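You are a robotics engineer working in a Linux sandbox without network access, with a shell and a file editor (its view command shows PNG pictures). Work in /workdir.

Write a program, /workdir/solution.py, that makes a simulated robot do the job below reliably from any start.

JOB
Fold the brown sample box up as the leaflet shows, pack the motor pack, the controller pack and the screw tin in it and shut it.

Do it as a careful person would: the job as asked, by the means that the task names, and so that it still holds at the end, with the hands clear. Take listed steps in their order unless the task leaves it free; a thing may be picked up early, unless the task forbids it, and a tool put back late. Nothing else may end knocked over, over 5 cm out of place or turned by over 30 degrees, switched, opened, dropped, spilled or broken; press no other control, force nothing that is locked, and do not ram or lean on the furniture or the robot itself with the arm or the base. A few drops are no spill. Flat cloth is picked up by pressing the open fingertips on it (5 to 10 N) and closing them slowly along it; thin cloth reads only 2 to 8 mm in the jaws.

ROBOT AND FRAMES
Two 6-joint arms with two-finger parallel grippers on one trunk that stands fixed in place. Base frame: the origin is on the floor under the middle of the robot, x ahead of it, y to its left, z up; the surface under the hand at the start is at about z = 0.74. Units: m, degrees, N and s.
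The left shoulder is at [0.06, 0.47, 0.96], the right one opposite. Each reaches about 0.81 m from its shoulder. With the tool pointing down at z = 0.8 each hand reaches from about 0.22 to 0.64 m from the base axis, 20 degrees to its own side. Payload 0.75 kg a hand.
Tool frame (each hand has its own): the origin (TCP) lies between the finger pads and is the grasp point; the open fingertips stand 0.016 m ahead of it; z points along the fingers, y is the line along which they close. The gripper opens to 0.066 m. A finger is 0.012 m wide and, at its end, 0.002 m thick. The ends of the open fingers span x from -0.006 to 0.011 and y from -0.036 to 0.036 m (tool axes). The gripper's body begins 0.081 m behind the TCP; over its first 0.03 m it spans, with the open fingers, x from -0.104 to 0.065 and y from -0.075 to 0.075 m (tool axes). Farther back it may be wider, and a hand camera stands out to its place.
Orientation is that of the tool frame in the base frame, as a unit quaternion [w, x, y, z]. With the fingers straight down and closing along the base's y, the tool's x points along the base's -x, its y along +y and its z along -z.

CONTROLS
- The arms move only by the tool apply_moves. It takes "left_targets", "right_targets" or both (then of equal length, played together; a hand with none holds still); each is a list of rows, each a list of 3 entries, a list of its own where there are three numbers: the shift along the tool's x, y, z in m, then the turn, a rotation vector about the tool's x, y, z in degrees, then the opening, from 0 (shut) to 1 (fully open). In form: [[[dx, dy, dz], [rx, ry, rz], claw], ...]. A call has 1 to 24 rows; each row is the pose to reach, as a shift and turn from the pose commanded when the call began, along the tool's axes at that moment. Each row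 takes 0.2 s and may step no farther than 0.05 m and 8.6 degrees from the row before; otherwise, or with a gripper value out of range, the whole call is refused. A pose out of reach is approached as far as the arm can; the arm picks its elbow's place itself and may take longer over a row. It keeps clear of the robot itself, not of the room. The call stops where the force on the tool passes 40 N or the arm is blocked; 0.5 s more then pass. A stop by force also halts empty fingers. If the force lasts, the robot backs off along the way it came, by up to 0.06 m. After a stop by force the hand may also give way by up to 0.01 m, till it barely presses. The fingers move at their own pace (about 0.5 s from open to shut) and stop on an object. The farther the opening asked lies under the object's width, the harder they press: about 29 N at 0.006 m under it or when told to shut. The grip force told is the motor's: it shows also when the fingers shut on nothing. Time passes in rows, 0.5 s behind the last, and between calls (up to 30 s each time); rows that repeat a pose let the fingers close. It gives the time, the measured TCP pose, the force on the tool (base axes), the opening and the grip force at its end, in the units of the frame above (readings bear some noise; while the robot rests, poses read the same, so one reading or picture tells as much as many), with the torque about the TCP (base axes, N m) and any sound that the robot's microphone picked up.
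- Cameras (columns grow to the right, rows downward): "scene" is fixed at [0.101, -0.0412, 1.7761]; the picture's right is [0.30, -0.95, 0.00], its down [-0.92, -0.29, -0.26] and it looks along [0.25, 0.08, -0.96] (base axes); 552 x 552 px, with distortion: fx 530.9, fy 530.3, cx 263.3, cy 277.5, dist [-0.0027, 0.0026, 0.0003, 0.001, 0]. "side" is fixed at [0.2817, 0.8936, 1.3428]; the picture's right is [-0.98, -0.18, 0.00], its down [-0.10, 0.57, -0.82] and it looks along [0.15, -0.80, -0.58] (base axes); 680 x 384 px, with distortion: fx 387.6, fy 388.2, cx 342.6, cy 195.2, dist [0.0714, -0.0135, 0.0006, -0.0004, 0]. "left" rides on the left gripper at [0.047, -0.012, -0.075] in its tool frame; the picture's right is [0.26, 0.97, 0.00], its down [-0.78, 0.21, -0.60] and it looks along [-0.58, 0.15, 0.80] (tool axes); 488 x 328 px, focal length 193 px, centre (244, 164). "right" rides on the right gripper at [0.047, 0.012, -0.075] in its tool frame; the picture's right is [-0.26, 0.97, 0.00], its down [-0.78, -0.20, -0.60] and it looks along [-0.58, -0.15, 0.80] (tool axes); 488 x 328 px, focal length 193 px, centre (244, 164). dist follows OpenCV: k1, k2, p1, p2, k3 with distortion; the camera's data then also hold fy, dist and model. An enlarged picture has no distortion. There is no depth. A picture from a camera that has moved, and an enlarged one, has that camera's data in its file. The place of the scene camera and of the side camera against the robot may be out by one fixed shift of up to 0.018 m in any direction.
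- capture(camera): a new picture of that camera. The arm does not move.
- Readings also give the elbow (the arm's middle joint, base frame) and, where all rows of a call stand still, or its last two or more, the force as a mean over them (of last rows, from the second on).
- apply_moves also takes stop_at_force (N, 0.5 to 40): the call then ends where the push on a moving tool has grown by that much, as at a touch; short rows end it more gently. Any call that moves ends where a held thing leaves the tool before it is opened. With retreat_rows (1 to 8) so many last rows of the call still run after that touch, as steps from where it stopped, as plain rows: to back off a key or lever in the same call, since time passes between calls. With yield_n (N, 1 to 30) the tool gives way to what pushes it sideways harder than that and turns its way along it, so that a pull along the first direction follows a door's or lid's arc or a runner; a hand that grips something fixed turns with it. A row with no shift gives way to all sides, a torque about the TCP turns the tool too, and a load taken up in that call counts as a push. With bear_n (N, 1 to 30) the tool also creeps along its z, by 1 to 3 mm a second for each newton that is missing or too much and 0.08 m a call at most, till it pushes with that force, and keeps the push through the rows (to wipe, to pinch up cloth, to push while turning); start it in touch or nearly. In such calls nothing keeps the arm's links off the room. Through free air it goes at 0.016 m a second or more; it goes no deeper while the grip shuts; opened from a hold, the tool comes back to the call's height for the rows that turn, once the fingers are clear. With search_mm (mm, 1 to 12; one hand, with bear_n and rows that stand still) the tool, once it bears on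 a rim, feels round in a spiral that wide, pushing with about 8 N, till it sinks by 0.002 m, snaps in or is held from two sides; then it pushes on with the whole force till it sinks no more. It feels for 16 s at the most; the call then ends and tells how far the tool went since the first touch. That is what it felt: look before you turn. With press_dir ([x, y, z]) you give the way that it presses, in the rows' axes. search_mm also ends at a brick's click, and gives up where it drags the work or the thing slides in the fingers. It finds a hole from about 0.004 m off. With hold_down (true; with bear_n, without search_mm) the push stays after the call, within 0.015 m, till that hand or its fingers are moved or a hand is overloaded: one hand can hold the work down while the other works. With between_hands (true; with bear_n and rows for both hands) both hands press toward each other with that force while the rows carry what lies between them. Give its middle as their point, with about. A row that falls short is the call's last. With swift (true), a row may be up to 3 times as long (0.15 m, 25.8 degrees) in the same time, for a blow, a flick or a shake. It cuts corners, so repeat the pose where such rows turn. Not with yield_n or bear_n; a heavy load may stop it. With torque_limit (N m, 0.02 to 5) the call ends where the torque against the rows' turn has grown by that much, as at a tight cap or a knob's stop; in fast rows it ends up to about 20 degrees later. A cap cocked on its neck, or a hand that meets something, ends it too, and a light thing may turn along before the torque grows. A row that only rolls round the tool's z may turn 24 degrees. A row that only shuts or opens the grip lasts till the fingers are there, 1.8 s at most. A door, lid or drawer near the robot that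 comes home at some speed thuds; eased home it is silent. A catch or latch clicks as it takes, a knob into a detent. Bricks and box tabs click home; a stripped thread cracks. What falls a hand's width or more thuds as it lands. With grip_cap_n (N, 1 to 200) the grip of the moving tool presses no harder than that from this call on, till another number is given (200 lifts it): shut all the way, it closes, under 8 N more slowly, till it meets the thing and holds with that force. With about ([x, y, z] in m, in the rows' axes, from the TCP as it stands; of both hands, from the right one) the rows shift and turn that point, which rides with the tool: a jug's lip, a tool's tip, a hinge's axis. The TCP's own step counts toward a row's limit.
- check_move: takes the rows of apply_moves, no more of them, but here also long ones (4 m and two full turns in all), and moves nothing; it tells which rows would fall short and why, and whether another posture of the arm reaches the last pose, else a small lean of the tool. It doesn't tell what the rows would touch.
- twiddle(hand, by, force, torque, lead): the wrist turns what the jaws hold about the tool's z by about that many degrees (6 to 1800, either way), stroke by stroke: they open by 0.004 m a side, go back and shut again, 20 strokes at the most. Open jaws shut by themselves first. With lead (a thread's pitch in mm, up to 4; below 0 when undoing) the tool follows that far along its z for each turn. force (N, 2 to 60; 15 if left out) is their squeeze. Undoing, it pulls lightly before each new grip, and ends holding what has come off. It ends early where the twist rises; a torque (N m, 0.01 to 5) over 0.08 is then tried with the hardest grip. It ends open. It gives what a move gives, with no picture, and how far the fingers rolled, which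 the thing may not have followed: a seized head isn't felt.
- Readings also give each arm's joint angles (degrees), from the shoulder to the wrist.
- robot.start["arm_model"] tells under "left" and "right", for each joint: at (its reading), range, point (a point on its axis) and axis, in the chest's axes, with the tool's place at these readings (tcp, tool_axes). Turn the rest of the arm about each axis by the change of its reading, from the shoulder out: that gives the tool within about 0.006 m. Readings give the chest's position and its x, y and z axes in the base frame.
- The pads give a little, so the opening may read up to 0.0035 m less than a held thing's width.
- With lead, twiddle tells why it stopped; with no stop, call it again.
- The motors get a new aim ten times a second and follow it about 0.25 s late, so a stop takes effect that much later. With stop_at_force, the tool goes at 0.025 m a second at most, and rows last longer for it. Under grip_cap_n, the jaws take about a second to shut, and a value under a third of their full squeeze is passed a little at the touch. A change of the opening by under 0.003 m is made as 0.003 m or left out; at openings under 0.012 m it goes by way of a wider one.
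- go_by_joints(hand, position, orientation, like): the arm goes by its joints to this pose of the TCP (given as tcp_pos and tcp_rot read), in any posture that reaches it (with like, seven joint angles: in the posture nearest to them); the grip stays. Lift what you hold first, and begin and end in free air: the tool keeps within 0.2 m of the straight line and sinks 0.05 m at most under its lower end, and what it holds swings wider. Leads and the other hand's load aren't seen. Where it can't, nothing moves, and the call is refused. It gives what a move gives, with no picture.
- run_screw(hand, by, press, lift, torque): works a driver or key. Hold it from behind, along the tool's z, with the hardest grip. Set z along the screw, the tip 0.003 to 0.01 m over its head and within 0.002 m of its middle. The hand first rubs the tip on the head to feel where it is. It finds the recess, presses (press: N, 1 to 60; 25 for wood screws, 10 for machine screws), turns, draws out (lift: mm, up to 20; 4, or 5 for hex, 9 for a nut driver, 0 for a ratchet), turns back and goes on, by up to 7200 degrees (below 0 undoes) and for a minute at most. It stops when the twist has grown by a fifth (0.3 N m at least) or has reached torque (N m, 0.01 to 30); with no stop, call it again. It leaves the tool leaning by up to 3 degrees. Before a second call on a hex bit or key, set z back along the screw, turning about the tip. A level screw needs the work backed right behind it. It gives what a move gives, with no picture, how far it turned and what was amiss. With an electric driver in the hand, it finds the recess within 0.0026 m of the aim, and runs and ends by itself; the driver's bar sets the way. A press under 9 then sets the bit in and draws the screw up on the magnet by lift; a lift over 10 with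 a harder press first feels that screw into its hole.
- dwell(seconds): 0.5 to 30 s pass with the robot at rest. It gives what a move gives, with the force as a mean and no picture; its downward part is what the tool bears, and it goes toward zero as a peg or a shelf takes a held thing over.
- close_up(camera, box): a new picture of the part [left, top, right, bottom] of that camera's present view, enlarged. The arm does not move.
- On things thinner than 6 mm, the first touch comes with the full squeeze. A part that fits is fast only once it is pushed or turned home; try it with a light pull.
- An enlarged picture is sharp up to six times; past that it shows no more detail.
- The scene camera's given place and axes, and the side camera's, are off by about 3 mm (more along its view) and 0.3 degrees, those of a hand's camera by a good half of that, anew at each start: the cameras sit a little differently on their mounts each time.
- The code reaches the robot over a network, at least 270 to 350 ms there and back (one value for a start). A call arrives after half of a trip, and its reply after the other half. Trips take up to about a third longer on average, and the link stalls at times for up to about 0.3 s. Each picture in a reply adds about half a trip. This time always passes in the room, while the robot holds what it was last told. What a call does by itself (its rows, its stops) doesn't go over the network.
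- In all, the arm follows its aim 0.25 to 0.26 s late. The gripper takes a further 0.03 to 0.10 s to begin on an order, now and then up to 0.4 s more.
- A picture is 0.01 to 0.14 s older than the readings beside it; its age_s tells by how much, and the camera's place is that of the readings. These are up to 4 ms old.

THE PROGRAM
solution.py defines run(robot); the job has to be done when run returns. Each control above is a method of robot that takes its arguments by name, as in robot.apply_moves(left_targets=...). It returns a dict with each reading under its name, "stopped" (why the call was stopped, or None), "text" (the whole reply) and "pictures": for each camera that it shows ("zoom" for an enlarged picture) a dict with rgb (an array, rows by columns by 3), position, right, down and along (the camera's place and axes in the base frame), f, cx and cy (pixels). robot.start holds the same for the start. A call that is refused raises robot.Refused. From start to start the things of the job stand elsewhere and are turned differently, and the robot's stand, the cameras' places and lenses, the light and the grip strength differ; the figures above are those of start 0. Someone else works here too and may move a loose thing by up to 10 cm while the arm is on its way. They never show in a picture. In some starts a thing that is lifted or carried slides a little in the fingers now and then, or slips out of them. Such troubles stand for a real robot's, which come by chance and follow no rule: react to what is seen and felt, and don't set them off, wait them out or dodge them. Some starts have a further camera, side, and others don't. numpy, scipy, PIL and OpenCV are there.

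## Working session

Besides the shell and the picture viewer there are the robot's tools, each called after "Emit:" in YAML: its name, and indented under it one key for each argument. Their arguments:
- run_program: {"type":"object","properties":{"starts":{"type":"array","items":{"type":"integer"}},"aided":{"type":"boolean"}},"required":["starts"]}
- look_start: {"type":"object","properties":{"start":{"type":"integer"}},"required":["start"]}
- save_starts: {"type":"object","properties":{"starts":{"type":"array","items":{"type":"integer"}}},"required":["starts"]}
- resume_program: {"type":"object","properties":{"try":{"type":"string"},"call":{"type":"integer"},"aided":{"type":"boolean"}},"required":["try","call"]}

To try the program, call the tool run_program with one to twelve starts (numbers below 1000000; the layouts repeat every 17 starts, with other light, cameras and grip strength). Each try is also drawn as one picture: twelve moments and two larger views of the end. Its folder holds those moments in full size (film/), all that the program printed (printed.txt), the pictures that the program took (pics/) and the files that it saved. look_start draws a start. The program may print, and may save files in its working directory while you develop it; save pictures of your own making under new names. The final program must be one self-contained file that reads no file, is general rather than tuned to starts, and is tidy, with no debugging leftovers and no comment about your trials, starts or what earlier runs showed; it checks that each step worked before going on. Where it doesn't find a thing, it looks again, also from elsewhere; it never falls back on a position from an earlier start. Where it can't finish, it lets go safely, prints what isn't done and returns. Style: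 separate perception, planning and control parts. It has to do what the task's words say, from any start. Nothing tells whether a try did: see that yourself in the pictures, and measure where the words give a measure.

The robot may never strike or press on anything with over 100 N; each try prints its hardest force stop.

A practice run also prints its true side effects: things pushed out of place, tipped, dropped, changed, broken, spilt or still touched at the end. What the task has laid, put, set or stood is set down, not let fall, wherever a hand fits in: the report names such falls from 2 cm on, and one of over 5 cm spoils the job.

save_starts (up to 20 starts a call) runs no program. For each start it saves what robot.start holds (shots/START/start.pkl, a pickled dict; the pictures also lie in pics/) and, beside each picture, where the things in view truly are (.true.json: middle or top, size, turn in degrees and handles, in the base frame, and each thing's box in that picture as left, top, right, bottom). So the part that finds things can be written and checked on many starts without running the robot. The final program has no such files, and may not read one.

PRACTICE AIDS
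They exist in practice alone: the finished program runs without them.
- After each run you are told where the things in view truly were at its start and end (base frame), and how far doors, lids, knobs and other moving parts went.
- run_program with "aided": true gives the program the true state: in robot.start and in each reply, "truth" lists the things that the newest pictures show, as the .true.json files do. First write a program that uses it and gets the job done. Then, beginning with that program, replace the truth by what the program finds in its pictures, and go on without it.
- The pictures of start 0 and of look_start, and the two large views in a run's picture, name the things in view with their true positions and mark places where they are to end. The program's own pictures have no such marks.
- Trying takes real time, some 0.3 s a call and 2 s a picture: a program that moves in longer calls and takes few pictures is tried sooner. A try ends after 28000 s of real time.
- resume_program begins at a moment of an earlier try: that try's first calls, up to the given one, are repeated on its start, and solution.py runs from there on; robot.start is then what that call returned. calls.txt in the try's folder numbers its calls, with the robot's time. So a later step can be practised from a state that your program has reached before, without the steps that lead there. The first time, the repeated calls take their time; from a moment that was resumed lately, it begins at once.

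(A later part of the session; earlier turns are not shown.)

```bash
cd /workdir; cat src/6_job*
```

```text
# =============================================================================
# The job
# =============================================================================


RANGES = {"side": (0, 100), "back ear": (0, 110), "front ear": (0, 110), "front wall": (0, 100), "inner wall": (0, 100),
          "wing": (0, 110), "flap": (0, 90), "back wall": (0, 95), "lid": (0, 100)}


class Job:
    """Does the stages in the leaflet's order, and checks each before the next."""

    ATTEMPTS = 1

    def __init__(self, robot):
        self.rig = Rig(robot)
        self.eyes = Eyes(self.rig)
        self.stages = plan_stages()
        self.done = 0
        self.box = self.room = self.box_planner = self.item_planner = None
        self.angles = dict.fromkeys(PANELS, 0.0)
        self.items, self.packed = {}, []

    def run(self):
        if self.room is None:
            self.survey()
        works = [lambda stage: self.fold_side(stage)] * 2 + [self.fold_ears] * 2 + [
            self.roll_front_wall, self.tuck_ears, self.fold_wing, self.fold_wing, self.fold_flap, self.pack, self.shut]
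        while self.done < len(self.stages):
            dev_checkpoint(self)  # DEV
            stage = self.stages[self.done]
            for attempt in range(1, self.ATTEMPTS + 1):
                try:
                    self.make_room()
                    works[self.done](stage)
                    break
                except Trouble as trouble:
                    print(f"{stage.name}, attempt {attempt}: {trouble}")
                    self.clear_hands()
                    if attempt == self.ATTEMPTS:
                        raise
                    self.look()
            self.done += 1
        self.clear_hands()

    # ------------------------------------------------------------- looking

    def survey(self):
        """Finds everything, and calibrates the cameras and arms on the flat blank."""
        for hand in HANDS:
            self.rig.jump(hand, PARKS[hand])
        for _ in range(3):
            scene = self.eyes.scene()
            score, self.box = search_box(scene, Place(0.4, 0.15, 0), {}, 0.35, 66)
            leaflet = find_leaflet(scene)
            if score > 0.4 and leaflet:
                break
        else:
            raise Trouble("the blank and the leaflet are not both in sight")
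        linkages = {hand: arm.linkage for hand, arm in self.rig.arms.items()}
        self.room = Room(linkages, TableTop([scene]), leaflet)
        views = self.calibrate()
        scene = self.eyes.scene()
        self.room = Room(linkages, TableTop([scene] + views), find_leaflet(scene) or leaflet)
        self.box_planner, self.item_planner = BoxPlanner(self.room, self.stages), ItemPlanner(self.room)
        self.look()
        self.find_items(list(ITEMS))

    def calibrate(self):
        """Returns the hands' pictures, which also show how far the table extends."""
        misalignments = {hand: arm.misalignment for hand, arm in self.rig.arms.items()}
        for shift in (0, 0.03):
            before, views = self.eyes.close_up(box_corners(self.box, {})), []
            for hand in HANDS:
                for view in calibration_views(hand, self.box, shift):
                    if self.room.of_path(Path(hand, view=[view]), [(0, 0, 0)])[0] > 0:
                        self.travel(hand, placed(Place(0, 0, 0), [view])[0])
                        views.append((hand, self.rig.read_joints(hand), self.eyes.take(hand)))
                self.park(hand)
            after = self.eyes.close_up(box_corners(self.box, {}))
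            places = [fit_box([(picture, 1e-6, 1e-6)], search_box(picture, self.box, {}, 0.12, 30)[1], {}).place
                      for picture in (before, after)]
            self.box = places[1]
            if places[0].distance(places[1]) > 0.003:
                continue
            box, scene_error, used = calibrate([after], views, misalignments, self.box)
            if min(used[hand] for hand in HANDS) >= 4:
                self.box, self.eyes.scene_error = box, scene_error
                for hand in HANDS:
                    self.eyes.whites[hand] = np.median([view[2].white for view in views if view[0] == hand], 0)
                return [picture.moved(misalignments[hand].camera_error(joints, picture.position))
                        for hand, joints, picture in views]
        raise Trouble("the hands' cameras do not see the blank well enough")

    def look(self, hand=None, creases=()):
        """Measures the box's place again, and the angles of the named creases."""
        ranges = {name: RANGES[name.removeprefix("far ").removeprefix("near ")] for name in creases}
        views = [(self.eyes.close_up(box_corners(self.box, self.angles)), 0.0002, 0.0002)]
        if hand:
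            views.append((self.eyes.from_hand(hand), 0.003, 0.012))
        dev_angles(self)  # DEV
        fit = fit_box(views, self.box, self.angles, ranges, reaches=(0.02, 0.012, 0.006, 0.003, 0.002))
        if fit.matched < max(30, 0.6 * fit.expected):
            place = search_box(self.eyes.scene(), self.box, self.angles, 0.14, 36)[1]
            views[0] = (self.eyes.close_up(box_corners(place, self.angles)), 0.0002, 0.0002)
            fit = max(fit, fit_box(views, place, self.angles, ranges), key=lambda each: each.matched)
            if fit.matched < max(25, 0.45 * fit.expected):
                dev_looked(self, views, fit, ranges)  # DEV
                raise Trouble("the box is not to be seen as it should be")
        self.box = fit.place
        if ranges:
            pictures = [view[0].moved(error) for view, error in zip(views, fit.errors)]
            self.angles |= measure_creases(pictures, fit.place, fit.angles, ranges)
        dev_looked(self, views, fit, ranges)  # DEV

    def find_items(self, names):
        """Searches for things with the scene camera, and then from above with a hand's."""
        def pictures():
            yield self.eyes.scene()
            yield self.eyes.close_up(vec((0.2, -0.36, TABLE), (0.66, 0.14, TABLE), (0.2, 0.14, TABLE), (0.66, -0.36, TABLE)))
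            for x, y in ((0.3, -0.1), (0.42, -0.28), (0.48, -0.06)):
                self.travel("right", way((x, y, TABLE + 0.2), DOWN, FULL))
                yield self.eyes.from_hand("right")

        missing = list(names)
        for picture in pictures():
            covers = [self.room.leaflet.corners()] + [item_points(name, place) for name, place in self.items.items()
                                                      if name not in missing]
            for hidden in (BoxModel(self.box, self.angles).panel_corners(), []):
                for name, (score, place) in search_items(picture, missing, self.room.table, covers + hidden).items():
                    if score > 0.58:
                        self.items[name] = place
                        covers.append(item_points(name, place))
                        missing.remove(name)
                if not missing:
                    dev_items(self)  # DEV
                    return
        raise Trouble(f"the {' and the '.join(missing)} cannot be found")

    def check_items(self):
        """Makes sure that the things still lie where they were seen last."""
        self.park("right")
        scene, moved = self.eyes.scene(), []
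        for name, place in self.items.items():
            if name not in self.packed and scene.shows(item_points(name, place), 10).all():
                score, self.items[name] = fit_item(scene, name, place, span=0.005, turn=8)
                if score < 0.55:
                    moved.append(name)
        if moved:
            self.park("left")
            self.find_items(moved)

    # -------------------------------------------------------------- moving

    def obstacles(self, but=None, height=0.007):
        points = np.vstack([box_points(self.box, self.angles, 0.008), [(0, 0, 9)]]
                           + [item_points(name, place) for name, place in self.items.items() if name != but])
        return cKDTree(points[points[:, 2] > TABLE + height])

    def travel(self, hand, goal):
        loose = self.obstacles()
        other = cKDTree(gripper_points(*self.rig.arms[HANDS[hand == "left"]].aim()[:3]))

        def clearance(points):
            gaps = np.minimum(loose.query(points)[0] - 0.005, other.query(points)[0] - 0.02)
            return np.minimum(self.room.clearance(points), gaps / MM)

        self.rig.travel(hand, goal, clearance)

    def park(self, hand):
        if np.linalg.norm(self.rig.arms[hand].aim().position - PARKS[hand].position) > 0.05:
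            self.travel(hand, PARKS[hand])

    def clear_hands(self):
        for step, hand in product((self.rig.withdraw, self.park), HANDS[::-1]):
            try:
                step(hand)
            except Trouble as trouble:
                print(f"the {hand} hand is not clear: {trouble}")

    def follow(self, path, *legs, **options):
        ways = [w for leg in legs for w in path.legs[leg]]
        return self.rig.move({path.hand: placed(self.box, ways)}, **options)

    def approach(self, paths, held=False):
        """Brings a hand to the start of its work. A box that is not held may have been moved meanwhile."""
        for _ in range(3):
            path, before = self.room.choose(paths, [self.box]), self.box
            hover = placed(self.box, path.legs["hover"])
            self.travel(path.hand, hover[0])
            if not held:
                self.look(path.hand)
            if before.distance(self.box) < 0.015:
                if len(hover) > 1 or before.distance(self.box) > 0.002:
                    self.follow(path, "hover")
                return path
        raise Trouble("the box keeps moving")

    def pinch(self, path, cap):
        """Closes on a wall from above."""
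        self.follow(path, "grip", hold=1, cap=NO_CAP)
        self.follow(path, "shut", cap=cap)
        if not 0.0008 < self.rig.opening(path.hand) < 0.014:
            raise Trouble("the fingers have missed the card")

    def make_room(self):
        """Puts the things out of the way, and the box where the hands can do this stage."""
        for _ in range(3):
            goal, path = self.box_planner.next_place(self.done, self.box)
            if self.done == 0 or path:
                self.clear_things()
            if path is None:
                return
            self.move_box(path, goal)

    def move_box(self, path, goal):
        self.park(HANDS[path.hand == "left"])
        self.approach([path])
        if "shut" in path.legs:
            self.pinch(path, 14)
            steps = passage(self.box, goal)
        else:
            self.follow(path, "grip", "hold", step=0.004, hold=1)
            steps = passage(self.box, goal._replace(yaw=self.box.yaw))
        if self.room.of_path(path, steps).min() < -5:
            raise Trouble("the box is out of reach")
        self.rig.move({path.hand: [placed(step, path.legs["hold"])[0] for step in steps]},
                      step=0.012, turn_step=3, hold=1)
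        self.box = steps[-1]
        self.follow(path, "leave", step=0.025 if "shut" in path.legs else 0.01)
        self.look(path.hand)

    # ---------------------------------------------------------- the things

    def clear_things(self):
        last = len(self.stages) - 1
        if len(self.packed) == len(ITEMS):
            return
        if self.done:
            self.check_items()
        area = self.box_planner.needed_area(self.done, self.box, last)
        tree = cKDTree(area)
        for _ in range(12):
            blocking = [name for name, place in self.items.items() if name not in self.packed
                        and tree.query(place.to_base(item_rim(name)[0])[:, :2])[0].min() < 0.01]
            if not blocking:
                return
            blocking.sort(key=lambda name: self.items[name].y)
            self.shift_one(blocking, area)
        raise Trouble("the things cannot be got out of the way")

    def shift_one(self, names, area):
        """Moves the first of the things that can be grasped, else slides one."""
        box_area = box_points(self.box, self.angles, 0.008)[:, :2]
        for name, grasping in product(names, (True,)):
            others = [place for other, place in self.items.items() if other != name]
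            transfer = self.item_planner.aside(name, self.items[name], area, others, box_area, self.obstacles(name))
            if transfer and transfer.steps[0].distance(transfer.steps[-1], 0) > 0.015:
                return self.carry(name, transfer, 0)
        for name in names:
            taken = np.vstack([box_area] + [item_points(other, place)[:, :2]
                                            for other, place in self.items.items() if other != name])
            transfer = self.item_planner.nudge(name, self.items[name], taken, self.obstacles(name))
            if transfer:
                return self.slide(name, transfer)
        raise Trouble(f"no hand can get at the {names[0]}")

    def reach_for(self, name, transfer):
        """Hovers over a thing and looks. Returns the steps, fitted to where it lies, or None if it is gone."""
        path, steps = transfer
        self.park(HANDS[path.hand == "left"])
        self.travel(path.hand, placed(steps[0], path.legs["hover"])[0])
        known = self.items[name]
        score, seen = fit_item(self.eyes.from_hand(path.hand), name, known, turn=15)
        dev_note("reach", name, score, np.subtract(seen, known))  # DEV
        if score < 0.45:
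            self.refind(name, path.hand)
            return None
        change = np.subtract(seen, known)
        return [Place(*(step + share * change)) for step, share in zip(steps, np.linspace(1, 0, len(steps)))]

    def refind(self, name, hand):
        self.rig.withdraw(hand)
        self.park(hand)
        self.find_items([name])

    def slide(self, name, transfer):
        path, steps = transfer.path, self.reach_for(name, transfer)
        if steps:
            self.rig.move({path.hand: placed(steps[0], path.legs["grip"] + path.legs["hold"])}, step=0.006, hold=1)
            self.rig.move({path.hand: [placed(step, path.legs["hold"])[0] for step in steps]}, step=0.01, hold=1)
            self.rig.move({path.hand: placed(steps[-1], path.legs["leave"])}, step=0.01)
            self.refind(name, path.hand)

    def carry(self, name, transfer, floor):
        """Takes a thing, carries it as low as what lies between allows, and sets it down."""
        path, steps = transfer.path, self.reach_for(name, transfer)
        if not steps:
            return False
        hand, grasp, width = path.hand, path.legs["grip"][0], ITEMS[name].width

        def at(step, height, **changes):
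            return placed(step, [raised(grasp, height, **changes)])[0]

        self.rig.move({hand: [at(steps[0], 0.03), at(steps[0], 0)]}, step=0.012)
        self.rig.move({hand: [at(steps[0], 0, claw=0)]}, hold=4, cap=14)
        gap = self.rig.opening(hand)
        points = self.obstacles(name, 0).data
        near = [np.linalg.norm(points[:, :2] - step[:2], axis=1) < 0.075 for step in steps]
        heights = [points[close, 2].max(initial=TABLE) - TABLE + 0.012 for close in near]
        held = (abs(gap - width) < 0.007
                and self.rig.move({hand: [at(step, height, claw=0) for step, height in zip(steps, heights)]}, step=0.02, carrying=True)
                and self.rig.opening(hand) > gap - 0.005)
        if held:
            down = at(steps[-1], floor, claw=0)._replace(push=vec(0, 0, -3))
            held = self.rig.move({hand: [at(steps[-1], floor + 0.01, claw=0), down]}, step=0.008, hold=1, carrying=True)
        dev_note("carried", name, gap, held, self.rig.opening(hand))  # DEV
        if not held:
            self.refind(name, hand)
            return False
        self.rig.move({hand: [down._replace(claw=min(FULL, gap + 0.013))]}, hold=2)
        self.rig.move({hand: [at(steps[-1], 0.07, claw=min(FULL, gap + 0.013))]}, step=0.015)
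        expected = steps[-1]._replace(yaw=self.items[name].yaw + steps[-1].yaw - transfer.steps[0].yaw)
        score, self.items[name] = fit_item(self.eyes.from_hand(hand), name, expected, floor, turn=15)
        dev_note("laid", name, score, np.subtract(self.items[name], expected))  # DEV
        if score < 0.4:
            self.refind(name, hand)
        return True

    def lies_packed(self, name):
        """Whether a thing lies in the box, clear of where the wings and the flap go."""
        x, y, _ = self.box.to_own(self.items[name].to_base(item_rim(name)[0])).T
        return np.abs(x).max() < 0.082 and -0.06 < y.min() and y.max() < 0.069

    def pack(self, _stage):
        self.park("left")
        self.look()
        self.check_items()
        for name in ITEMS:
            for _ in range(7):
                if self.lies_packed(name):
                    break
                transfer = self.item_planner.into_box(name, self.items[name], self.box, self.obstacles(name))
                if transfer:
                    self.carry(name, transfer, CARD)
                else:
                    self.shift_one([name], box_points(self.box, self.angles)[:, :2])
            else:
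                raise Trouble(f"the {name} is not in the box")
        self.packed = list(ITEMS)
        self.items = {}

    # ------------------------------------------------------------- folding

    def fold_up(self, paths, enough, goal):
        """Raises a flat panel, stroke by stroke, until it rests at `enough` or more."""
        name = paths[0].name
        self.park(HANDS[paths[0].hand == "left"])
        folder, before = None, None
        for _ in range(7):
            if self.angles[name] >= enough:
                return folder
            if folder is None:
                folder = Folder(self, self.room.choose(paths, [self.box]))
                before = self.box
                folder.hover(self.angles[name])
                self.look(folder.hand)
                if before.distance(self.box) > 0.012:
                    folder = None
                    continue
            angle = folder.lift() if self.angles[name] < 6 else folder.turn(self.angles[name], goal)
            self.angles[name] = angle
            self.look(None if name == "inner wall" else folder.hand, [name])
        raise Trouble(f"the {name} does not stay up")

    def fold_side(self, stage):
        self.fold_up(stage.paths["fold"], 66, 137)

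    def fold_wing(self, stage):
        name = stage.name
        folder = self.fold_up(stage.paths["fold"], 70, 170)
        for _ in range(3):
            if self.angles[name] >= 87:
                return
            if folder is None:
                folder = Folder(self, self.room.choose(stage.paths["fold"], [self.box]))
                folder.hover(self.angles[name])
                self.look(folder.hand)
            self.angles[name] = folder.flatten()
            self.look(folder.hand, [name])
        if self.angles[name] < 85:
            raise Trouble(f"the {name} does not stay upright")

    def fold_flap(self, stage):
        self.fold_up(stage.paths["fold"], 33, 105)

    def work_on_ears(self, stage, leg, result, enough, **options):
        """One hand holds the box down while the other does each ear that needs it."""
        ears = [name for name in stage.paths if name != "hold"]
        self.park(stage.paths[ears[0]][0].hand)
        holder = self.approach(stage.paths["hold"])
        self.follow(holder, "hold", step=0.005)
        for name in ears:
            for _ in range(2):
                if self.angles[name] < enough:
                    path = self.approach(stage.paths[name])
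                    self.follow(path, leg, cap=NO_CAP, **options)
                    self.follow(path, "leave", **options)
                    self.angles[name] = result
                    self.look(path.hand, [name])
        self.follow(holder, "leave", step=0.012)
        if min(self.angles[name] for name in ears) < enough:
            raise Trouble("an ear does not stay in")

    def fold_ears(self, stage):
        self.work_on_ears(stage, "turn", 75, 60, turn_step=6.6)

    def tuck_ears(self, stage):
        self.work_on_ears(stage, "sweep", 88, 83, step=0.012)

    def roll_front_wall(self, stage):
        """Raises the front wall, rolls the inner wall in and seats its tabs."""
        self.fold_up(stage.paths["fold"], 7, 0)
        self.rig.withdraw("right")
        holder = self.approach(stage.paths["hold"])
        self.pinch(holder, 25)
        self.follow(holder, "hold")
        self.angles["near side"] = 90
        roll = self.approach(stage.paths["roll"])
        self.rig.heard = ""
        for leg in ("lift", "over", "down", "round"):
            self.follow(roll, leg, step=0.006, turn_step=4)
            if np.linalg.norm(self.rig.lag("right")) > 0.016:
                raise Trouble("the finger is caught on the front wall")
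        self.follow(roll, "pinch", step=0.004, turn_step=3, hold=5)
        self.follow(roll, "shut", hold=8)
        self.follow(holder, "leave")
        self.angles.update(stage.angles)
        seat = self.approach(stage.paths["seat"], held=True)
        self.follow(seat, "touch", step=0.006)
        dev_mark(self, "touch")  # DEV
        self.follow(seat, "force", step=0.002)
        for cap in (7, 5, 3, 2, 1, 20, 5, 3, 2, 1):
            if "click" not in self.rig.heard:
                self.follow(roll, "shut", hold=4, cap=cap)
        self.follow(roll, "leave")
        self.follow(seat, "leave", step=0.01)
        if "click" not in self.rig.heard:
            raise Trouble("the tabs have not clicked into their slots")
        self.angles.update(stage.angles)

    # ------------------------------------------------------------- the lid

    def raise_lid(self, stage):
        holder = self.approach(stage.paths["hold"])
        self.pinch(holder, 18)
        self.follow(holder, "hold")
        lifter = self.approach(raise_paths(self.angles["flap"]))
        self.pinch(lifter, 14)
        self.follow(lifter, "swing", "leave", step=0.015, turn_step=5)
        self.follow(holder, "leave")
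        self.angles.update({"back wall": 18, "lid": 19})
        self.park("left")
        self.look("right", ["back wall", "lid", "flap"])
        if self.angles["back wall"] + self.angles["lid"] < 22:
            raise Trouble("the lid has not come up")

    def shut(self, stage):
        if self.angles["back wall"] + self.angles["lid"] < 22:
            self.raise_lid(stage)
        guide = self.approach(flap_push_paths(self.angles["flap"]))
        self.follow(guide, "stop", step=0.008)
        pusher = self.approach(lid_push_paths(self.angles["back wall"], self.angles["lid"]), held=True)

        def both(left, right):
            legs = {"left": pusher.legs.get(left), "right": guide.legs.get(right) if isinstance(right, str) else right}
            self.rig.move({hand: placed(self.box, ways) for hand, ways in legs.items() if ways}, step=0.008, turn_step=4)

        def backing(*forces):
            return [guide.legs["stop"][0]._replace(push=vec(0, force, 0)) for force in forces]

        both("up", None)
        both("wall", backing(*np.linspace(0, 3, 16)))
        both("wings", backing(4))
        both("slack", backing(0))
        both(None, "over")
        self.look("right", ["lid"], angles={"back wall": 90, "lid": 69})
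        if self.angles["lid"] < 58:
            raise Trouble("the lid has not come over")
        for leg in ("meet", "bend", "enter", "lower"):
            both(leg, leg)
        both(None, "top")
        both("home", "home")
        both("leave", None)
        both(None, "leave")
        self.angles.update(stage.angles)
        self.park("left")
        self.look("right", ["lid", "flap"])
        if self.angles["lid"] < 86:
            raise Trouble("the lid is not down")


def run(robot):
    job = Job(robot)
    job = dev_start(job, robot)  # DEV
    try:
        job.run()
    except Trouble as trouble:
        if job.room is not None:
            job.clear_hands()
        print(f"Stopped: {trouble}. Not done: {', '.join(stage.name for stage in job.stages[job.done:])}.")
    else:
        print("The box is folded, packed and shut.")
    dev_end(job)  # DEV
```

```bash
cd /workdir; cat src/5_control*
```

```text
# =============================================================================
# Control
# =============================================================================

PARKS = {"left": way((0.26, 0.6, 1.02), DOWN, FULL), "right": way((0.26, -0.5, 1.02), DOWN, FULL)}
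NO_CAP = 200
Row = namedtuple("Row", "position turn joints sense way")


class Arm:
    """One arm: turns true poses and forces into the commands that its soft joints need."""

    STIFFNESS = np.radians([120, 220, 140, 80, 80, 20])
    FRICTION = vec(0.25, 0.15, 0.4, 0.1, 0.14, 0.3)
    FRICTION_PER_LOAD = vec(0, 0.055, 0, 0, 0, 0)
    DROOP_PER_LOAD = vec(0, 0.115, 0.115, 0, 0, 0)

    def __init__(self, start, hand):
        self.linkage = Linkage(start, hand)
        self.misalignment = Misalignment(self.linkage)
        self.joints = self.linkage.from_readings(start[hand + "_joint angles"])
        self.sense = np.zeros(6)
        self.claw, self.push, self.at = FULL, np.zeros(3), TIP
        self.commanded = self.linkage.pose(self.joints)

    def aim(self):
        """The true pose that the arm was last sent to."""
        return Way(*self.linkage.pose(self.misalignment.true_joints(self.joints)), self.claw, self.push, self.at)

    def lead(self, joints, sense, push, at):
        """How far the command has to be ahead of the joints: for friction, weight and the push."""
        tcp, turn, points, axes = self.linkage.chain(joints)
        load = self.linkage.weight_torques(joints)
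        levers = np.cross(axes, (tcp + apply(turn, at))[..., None, :] - points)
        return ((self.FRICTION + self.FRICTION_PER_LOAD * np.abs(load)) * sense
                - self.DROOP_PER_LOAD * load + apply(levers, push) / self.STIFFNESS)

    def rows(self, ways, step, turn_step):
        """Commands that lead through the ways in steps no longer than those given."""
        fine, last = [], self.aim()
        for goal in ways:
            turned = to_rotvec(last.turn.T @ goal.turn)
            count = max(np.linalg.norm(goal.position - last.position) / step, np.linalg.norm(turned) / turn_step,
                        np.linalg.norm(goal.push - last.push) / 4, 1)
            for share in np.linspace(0, 1, int(np.ceil(count - 1e-3)) + 1)[1:]:
                fine.append(Way(last.position + share * (goal.position - last.position),
                                last.turn @ from_rotvec(share * turned), last.claw + share * (goal.claw - last.claw),
                                last.push + share * (goal.push - last.push), goal.at))
            last = goal
        positions, turns, _, pushes, ats = (np.array(column) for column in zip(*fine))
        true_joints, spare = self.linkage.solve(positions, turns)
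        joints = self.misalignment.motor_joints(true_joints)
        moves = np.diff(np.vstack([self.joints, joints]), axis=0)
        if spare.min() < -3.9 or np.abs(moves).max() > 60:
            raise Trouble("a pose is out of the arm's reach")
        senses = [self.sense]
        for move in moves:
            senses.append(np.clip(senses[-1] + move / 0.08, -1, 1))
        senses = np.array(senses[1:])
        commands = self.linkage.pose(joints + self.lead(joints, senses, pushes, ats))
        return self.within_limits([Row(*row) for row in zip(*commands, joints, senses, fine)])

    def within_limits(self, rows):
        result, (position, turn) = [], self.commanded
        for row in rows:
            shift, turned = row.position - position, to_rotvec(turn.T @ row.turn)
            count = int(max(np.linalg.norm(shift) / 0.0495, np.linalg.norm(turned) / 8.5)) + 1
            result += [row._replace(position=position + shift * k / count, turn=turn @ from_rotvec(turned * k / count))
                       for k in range(1, count + 1)]
            position, turn = row.position, row.turn
        return result

    def targets(self, rows):
        position, turn = self.commanded
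        return [[((row.position - position) @ turn).tolist(), to_rotvec(turn.T @ row.turn).tolist(),
                 float(np.clip(row.way.claw / FULL, 0, 1))] for row in rows]

    def sent_to(self, row):
        self.commanded, self.joints, self.sense = (row.position, row.turn), row.joints, row.sense
        self.claw, self.push, self.at = row.way[2:]

    def halted_at(self, joints):
        """After a stop the robot holds the arm where it is, without any push."""
        self.joints, self.sense, self.push = joints, np.zeros(6), np.zeros(3)
        self.commanded = self.linkage.pose(joints + self.lead(joints, self.sense, self.push, self.at))

    def rests_at(self, position, turn):
        """Corrects the belief about the command by where the free arm has come to rest."""
        lead = self.lead(self.joints, self.sense, self.push, self.at)
        expected, expected_turn = self.linkage.pose(self.linkage.solve(*self.commanded)[0] - lead)
        self.commanded = (self.commanded[0] + 0.8 * (position - expected),
                          from_rotvec(0.8 * to_rotvec(turn @ expected_turn.T)) @ self.commanded[1])


class Rig:
    """Both arms, and the calls to the robot."""

    def __init__(self, robot):
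        self.robot, self.readings = robot, robot.start
        self.arms = {hand: Arm(robot.start, hand) for hand in HANDS}
        self.heard = ""

    def call(self, name, **arguments):
        try:
            reply = getattr(self.robot, name)(**arguments)
        except self.robot.Refused as refusal:
            raise Trouble(f"the robot refused a call: {refusal}") from None
        if "left_tcp_pos" in reply:
            self.readings = reply
        self.heard += "".join(line for line in reply["text"].splitlines() if line.startswith("heard"))
        dev_call(self, name, reply)  # DEV
        return reply

    def read_pose(self, hand):
        w, x, y, z = self.readings[hand + "_tcp_rot"]
        return vec(*self.readings[hand + "_tcp_pos"]), Rotation.from_quat([x, y, z, w]).as_matrix()

    def read_joints(self, hand):
        return self.arms[hand].linkage.from_readings(self.readings[hand + "_joint angles"])

    def opening(self, hand):
        return self.readings[hand + "_opening"]

    def true_point(self, hand, at):
        """Where a point of the tool truly is."""
        arm, joints, (position, turn) = self.arms[hand], self.read_joints(hand), self.read_pose(hand)
        read, read_turn = arm.linkage.pose(joints)
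        true, true_turn = arm.linkage.pose(arm.misalignment.true_joints(joints))
        return position + true - read + true_turn @ read_turn.T @ turn @ at

    def borne(self, hand):
        """How hard the hand presses down, by the robot's rough reading."""
        return self.readings[hand + "_wrist_force"][2]

    def lag(self, hand):
        """From where the hand was sent to where it is."""
        aim = self.arms[hand].aim()
        return self.true_point(hand, aim.at) - aim.position - aim.turn @ aim.at

    def move(self, legs, step=0.025, turn_step=6, hold=0, cap=None, carrying=False):
        """Moves one hand or both along ways. Returns False if what is carried gets away.

        The robot also stops when card springs out of the jaws; the move then goes on.
        """
        rows = {hand: self.arms[hand].rows(ways, step, turn_step) for hand, ways in legs.items()}
        count = max(map(len, rows.values())) + hold
        rows = {hand: own + own[-1:] * (count - len(own)) for hand, own in rows.items()}
        options = {"grip_cap_n": cap} if cap else {}
        for first in range(0, count, 24):
            parts = {hand: own[first:first + 24] for hand, own in rows.items()}
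            targets = {hand + "_targets": self.arms[hand].targets(part) for hand, part in parts.items()}
            stopped = self.call("apply_moves", **targets, **options)["stopped"]
            told_row = re.search(r"row (\d+)", stopped or "")
            reached = int(told_row.group(1)) if told_row else 24
            for hand, part in parts.items():
                self.arms[hand].sent_to(part[:reached][-1])
            dev_moved(self, parts, stopped)  # DEV
            if stopped:
                rest = {hand: [arm.aim()] for hand, arm in self.arms.items() if arm.push.any()}
                rest |= {hand: [row.way for row in own[min(first + reached, count - 1):]] for hand, own in rows.items()}
                for hand, arm in self.arms.items():
                    arm.halted_at(self.read_joints(hand))
                if "held thing" not in stopped:
                    raise Trouble(f"a move was {stopped}")
                return not carrying and self.move(rest, step, turn_step)
        return True

    def settle(self, hand):
        self.arms[hand].rests_at(*self.read_pose(hand))

    def jump(self, hand, goal):
        """Goes by the joints, after which the arm's posture and command are known for sure."""
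        arm = self.arms[hand]
        joints = arm.misalignment.motor_joints(arm.linkage.solve(goal.position, goal.turn)[0])
        position, turn = arm.linkage.pose(joints)
        x, y, z, w = Rotation.from_matrix(turn).as_quat().tolist()
        self.call("go_by_joints", hand=hand, position=position.tolist(), orientation=[w, x, y, z],
                  like=arm.linkage.to_readings(joints))
        arm.sent_to(Row(position, turn, joints, np.zeros(6), raised(goal, 0, claw=arm.claw)))

    def travel(self, hand, goal, clearance):
        """Goes through free air to above the goal, and down to it."""
        arm = self.arms[hand]
        start, above = (raised(w, max(0, TABLE + 0.1 - w.position[2])) for w in (arm.aim(), goal))
        route = plan_route(arm.linkage, start, above, clearance)
        self.move({hand: route}, step=0.045, turn_step=8, cap=NO_CAP)
        if np.abs(self.read_joints(hand) - arm.joints).max() > 20:
            self.jump(hand, above)
        self.settle(hand)
        if above.position[2] > goal.position[2] + 0.002:
            self.move({hand: [goal]})
            self.settle(hand)

    def withdraw(self, hand):
        """Lets go of whatever the hand bears on or holds, and lifts it clear."""
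        aim = self.arms[hand].aim()
        if aim.position[2] < TABLE + 0.2:
            loose = raised(aim, 0, claw=min(FULL, self.opening(hand) + 0.016))
            self.move({hand: [loose] * 3 + [raised(loose, max(0.04, TABLE + 0.11 - aim.position[2]))]}, step=0.015)


class Eyes:
    """Takes pictures and gives them their cameras' true places."""

    def __init__(self, rig):
        self.rig = rig
        self.scene_data = rig.robot.start["pictures"]["scene"]
        self.scene_error = np.zeros(6)
        self.whites = {}

    def take(self, camera, box=None):
        if box is None:
            data = self.rig.call("capture", camera=camera)["pictures"][camera]
        else:
            data = self.rig.call("close_up", camera=camera, box=box)["pictures"]["zoom"]
        return Picture(data, self.whites.get(camera))

    def scene(self):
        picture = self.take("scene")
        self.whites.setdefault("scene", picture.white)
        return picture.moved(self.scene_error)

    def close_up(self, points, margin=0.03):
        """The part of the scene camera's view that holds the points."""
        whole = Picture(self.scene_data, np.ones(3)).moved(self.scene_error)
        pixels, border = whole.project(points), margin / whole.pixel_size(points).mean()
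        half = min(np.ptp(pixels, axis=0).max() / 2 + border, whole.size.min() / 2)
        middle = np.clip((pixels.min(0) + pixels.max(0)) / 2, half, whole.size - half)
        return self.take("scene", np.r_[middle - half, middle + half].tolist()).moved(self.scene_error)

    def from_hand(self, hand):
        picture = self.take(hand)
        error = self.rig.arms[hand].misalignment.camera_error(self.rig.read_joints(hand), picture.position)
        return picture.moved(error)


class Folder:
    """Folds up a panel that lies on the table, with one hand astride its crease."""

    def __init__(self, job, path):
        self.job, self.rig, self.path, self.hand = job, job.rig, path, path.hand
        self.foot = self.roll = 0

    def move(self, ways, **options):
        return self.rig.move({self.hand: placed(self.job.box, ways)}, **options)

    def way(self, roll, gap, **more):
        return self.path.way(self.foot, roll, gap, **more)

    def inset_for(self, angle):
        """How far inside the crease to stand, so that the outer finger just clears the panel."""
        if angle < 6:
            return self.path.first_inset
        return min(0.026, FULL - self.path.length * cos(angle) - 0.006)

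    def true_foot(self):
        point = self.rig.true_point(self.hand, fingertip(-self.path.flip, self.rig.opening(self.hand)))
        return ((self.job.box.to_own(point) - self.path.hinge) @ self.path.frame)[0]

    def hover(self, angle):
        self.foot = -self.inset_for(angle)
        self.job.travel(self.hand, placed(self.job.box, [self.way(0, FULL, lift=0.008)])[0])

    def stand(self, inset, roll, force):
        """Sets the fingertips down. Returns the push at which they bear with about that force."""
        self.foot, self.roll = -inset, roll
        self.move([self.way(roll, FULL, lift=0.005)], step=0.012)
        self.move([self.way(roll, FULL), self.way(roll, FULL, press=14)], step=0.004)
        press = np.clip(14 + (force - self.rig.borne(self.hand)) / 1.3, 12, 27)
        self.move([self.way(roll, FULL, press=press)])
        return press

    def release(self):
        """Opens and rolls back, with the inner fingertip staying on its spot."""
        gap, before = self.rig.opening(self.hand), self.true_foot()
        count = max(3, int((FULL - gap) / 0.0045))
        self.move([self.way(self.roll, gap, press=9)]
                  + [self.way(self.roll * (1 - k / count), min(FULL, gap + max(0.004, (FULL - gap) * (k + 1) / count)),
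                              press=9) for k in range(count)] + [self.way(0, FULL, press=9)], turn_step=6.5)
        self.foot += self.true_foot() - before
        self.move([self.way(0, FULL), self.way(0, FULL, lift=0.004)], step=0.004)

    def lift(self):
        """Pinches the flat panel by its edge and rolls it up. Returns the angle to expect."""
        inset, length = self.path.first_inset, self.path.length
        press = self.stand(inset, -2, 29)
        claw = inset + length - 0.014
        self.move([self.way(-2, inset + length - 0.001, claw=claw, press=press)], hold=5, cap=8)
        gap = self.rig.opening(self.hand)
        arc = self.path.lift_arc(gap + 0.0005 - length) if gap > claw + 0.003 else []
        if arc:
            self.move([self.way(roll, gap, claw=claw, press=press) for roll in (-2.7, -3.3, -3.3)]
                      + [self.way(roll, width, claw=claw, press=press, pull=6)
                         for roll, width, _ in [(-3.1, gap, 0)] + arc], turn_step=3.2)
            self.roll, self.foot = arc[-1][0], self.true_foot()
        held = bool(arc) and self.rig.opening(self.hand) > claw + 0.002
        self.release()
        return springs_back_to(arc[-1][2]) if held else 0

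    def turn(self, angle, goal):
        """Bends the raised panel on toward the goal. Returns the angle to expect."""
        inset = self.inset_for(max(angle, 6))
        press = self.stand(inset, 0, 26)
        arc = self.path.turn_arc(inset, angle)
        self.roll, gap, reached = arc[-1]
        steep = reached - self.roll >= 50
        claw = gap - (0.003 if steep else 0.009)
        self.move([self.way(roll, width, claw=claw, press=press, pull=pull)
                   for roll, width, pull in [(0, arc[0][1], 0)] * 4 + [(*point[:2], 3) for point in arc]],
                  turn_step=4, cap=6)
        if steep:
            arc, reached = self.path.overfold_arc(inset, reached, self.roll, claw, goal)
            self.roll = arc[-1][0]
            self.move([self.way(roll, width, claw=arc[-1][1] - 0.003 if k >= len(arc) - 2 else width,
                                press=press, pull=3) for k, (roll, width) in enumerate(arc)],
                      turn_step=5, hold=4, cap=16)
        self.release()
        return springs_back_to(reached)

    def flatten(self):
        """Lays a standing panel right over, so that it springs back to the upright only."""
        press = self.stand(self.path.length + 0.01, 22, 26)
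        self.move([self.way(22, gap, press=press, pull=3) for gap in np.linspace(0.0625, 0.028, 9)]
                  + [self.way(roll, 0.028, press=press) for roll in np.linspace(22, 5, 6)], hold=2, cap=20)
        self.move([self.way(22, 0.028, press=9)], turn_step=5)
        self.move([self.way(22, gap, press=9) for gap in np.linspace(0.033, FULL, 7)]
                  + [self.way(22, FULL), self.way(22, FULL, lift=0.004)])
        return 93
```

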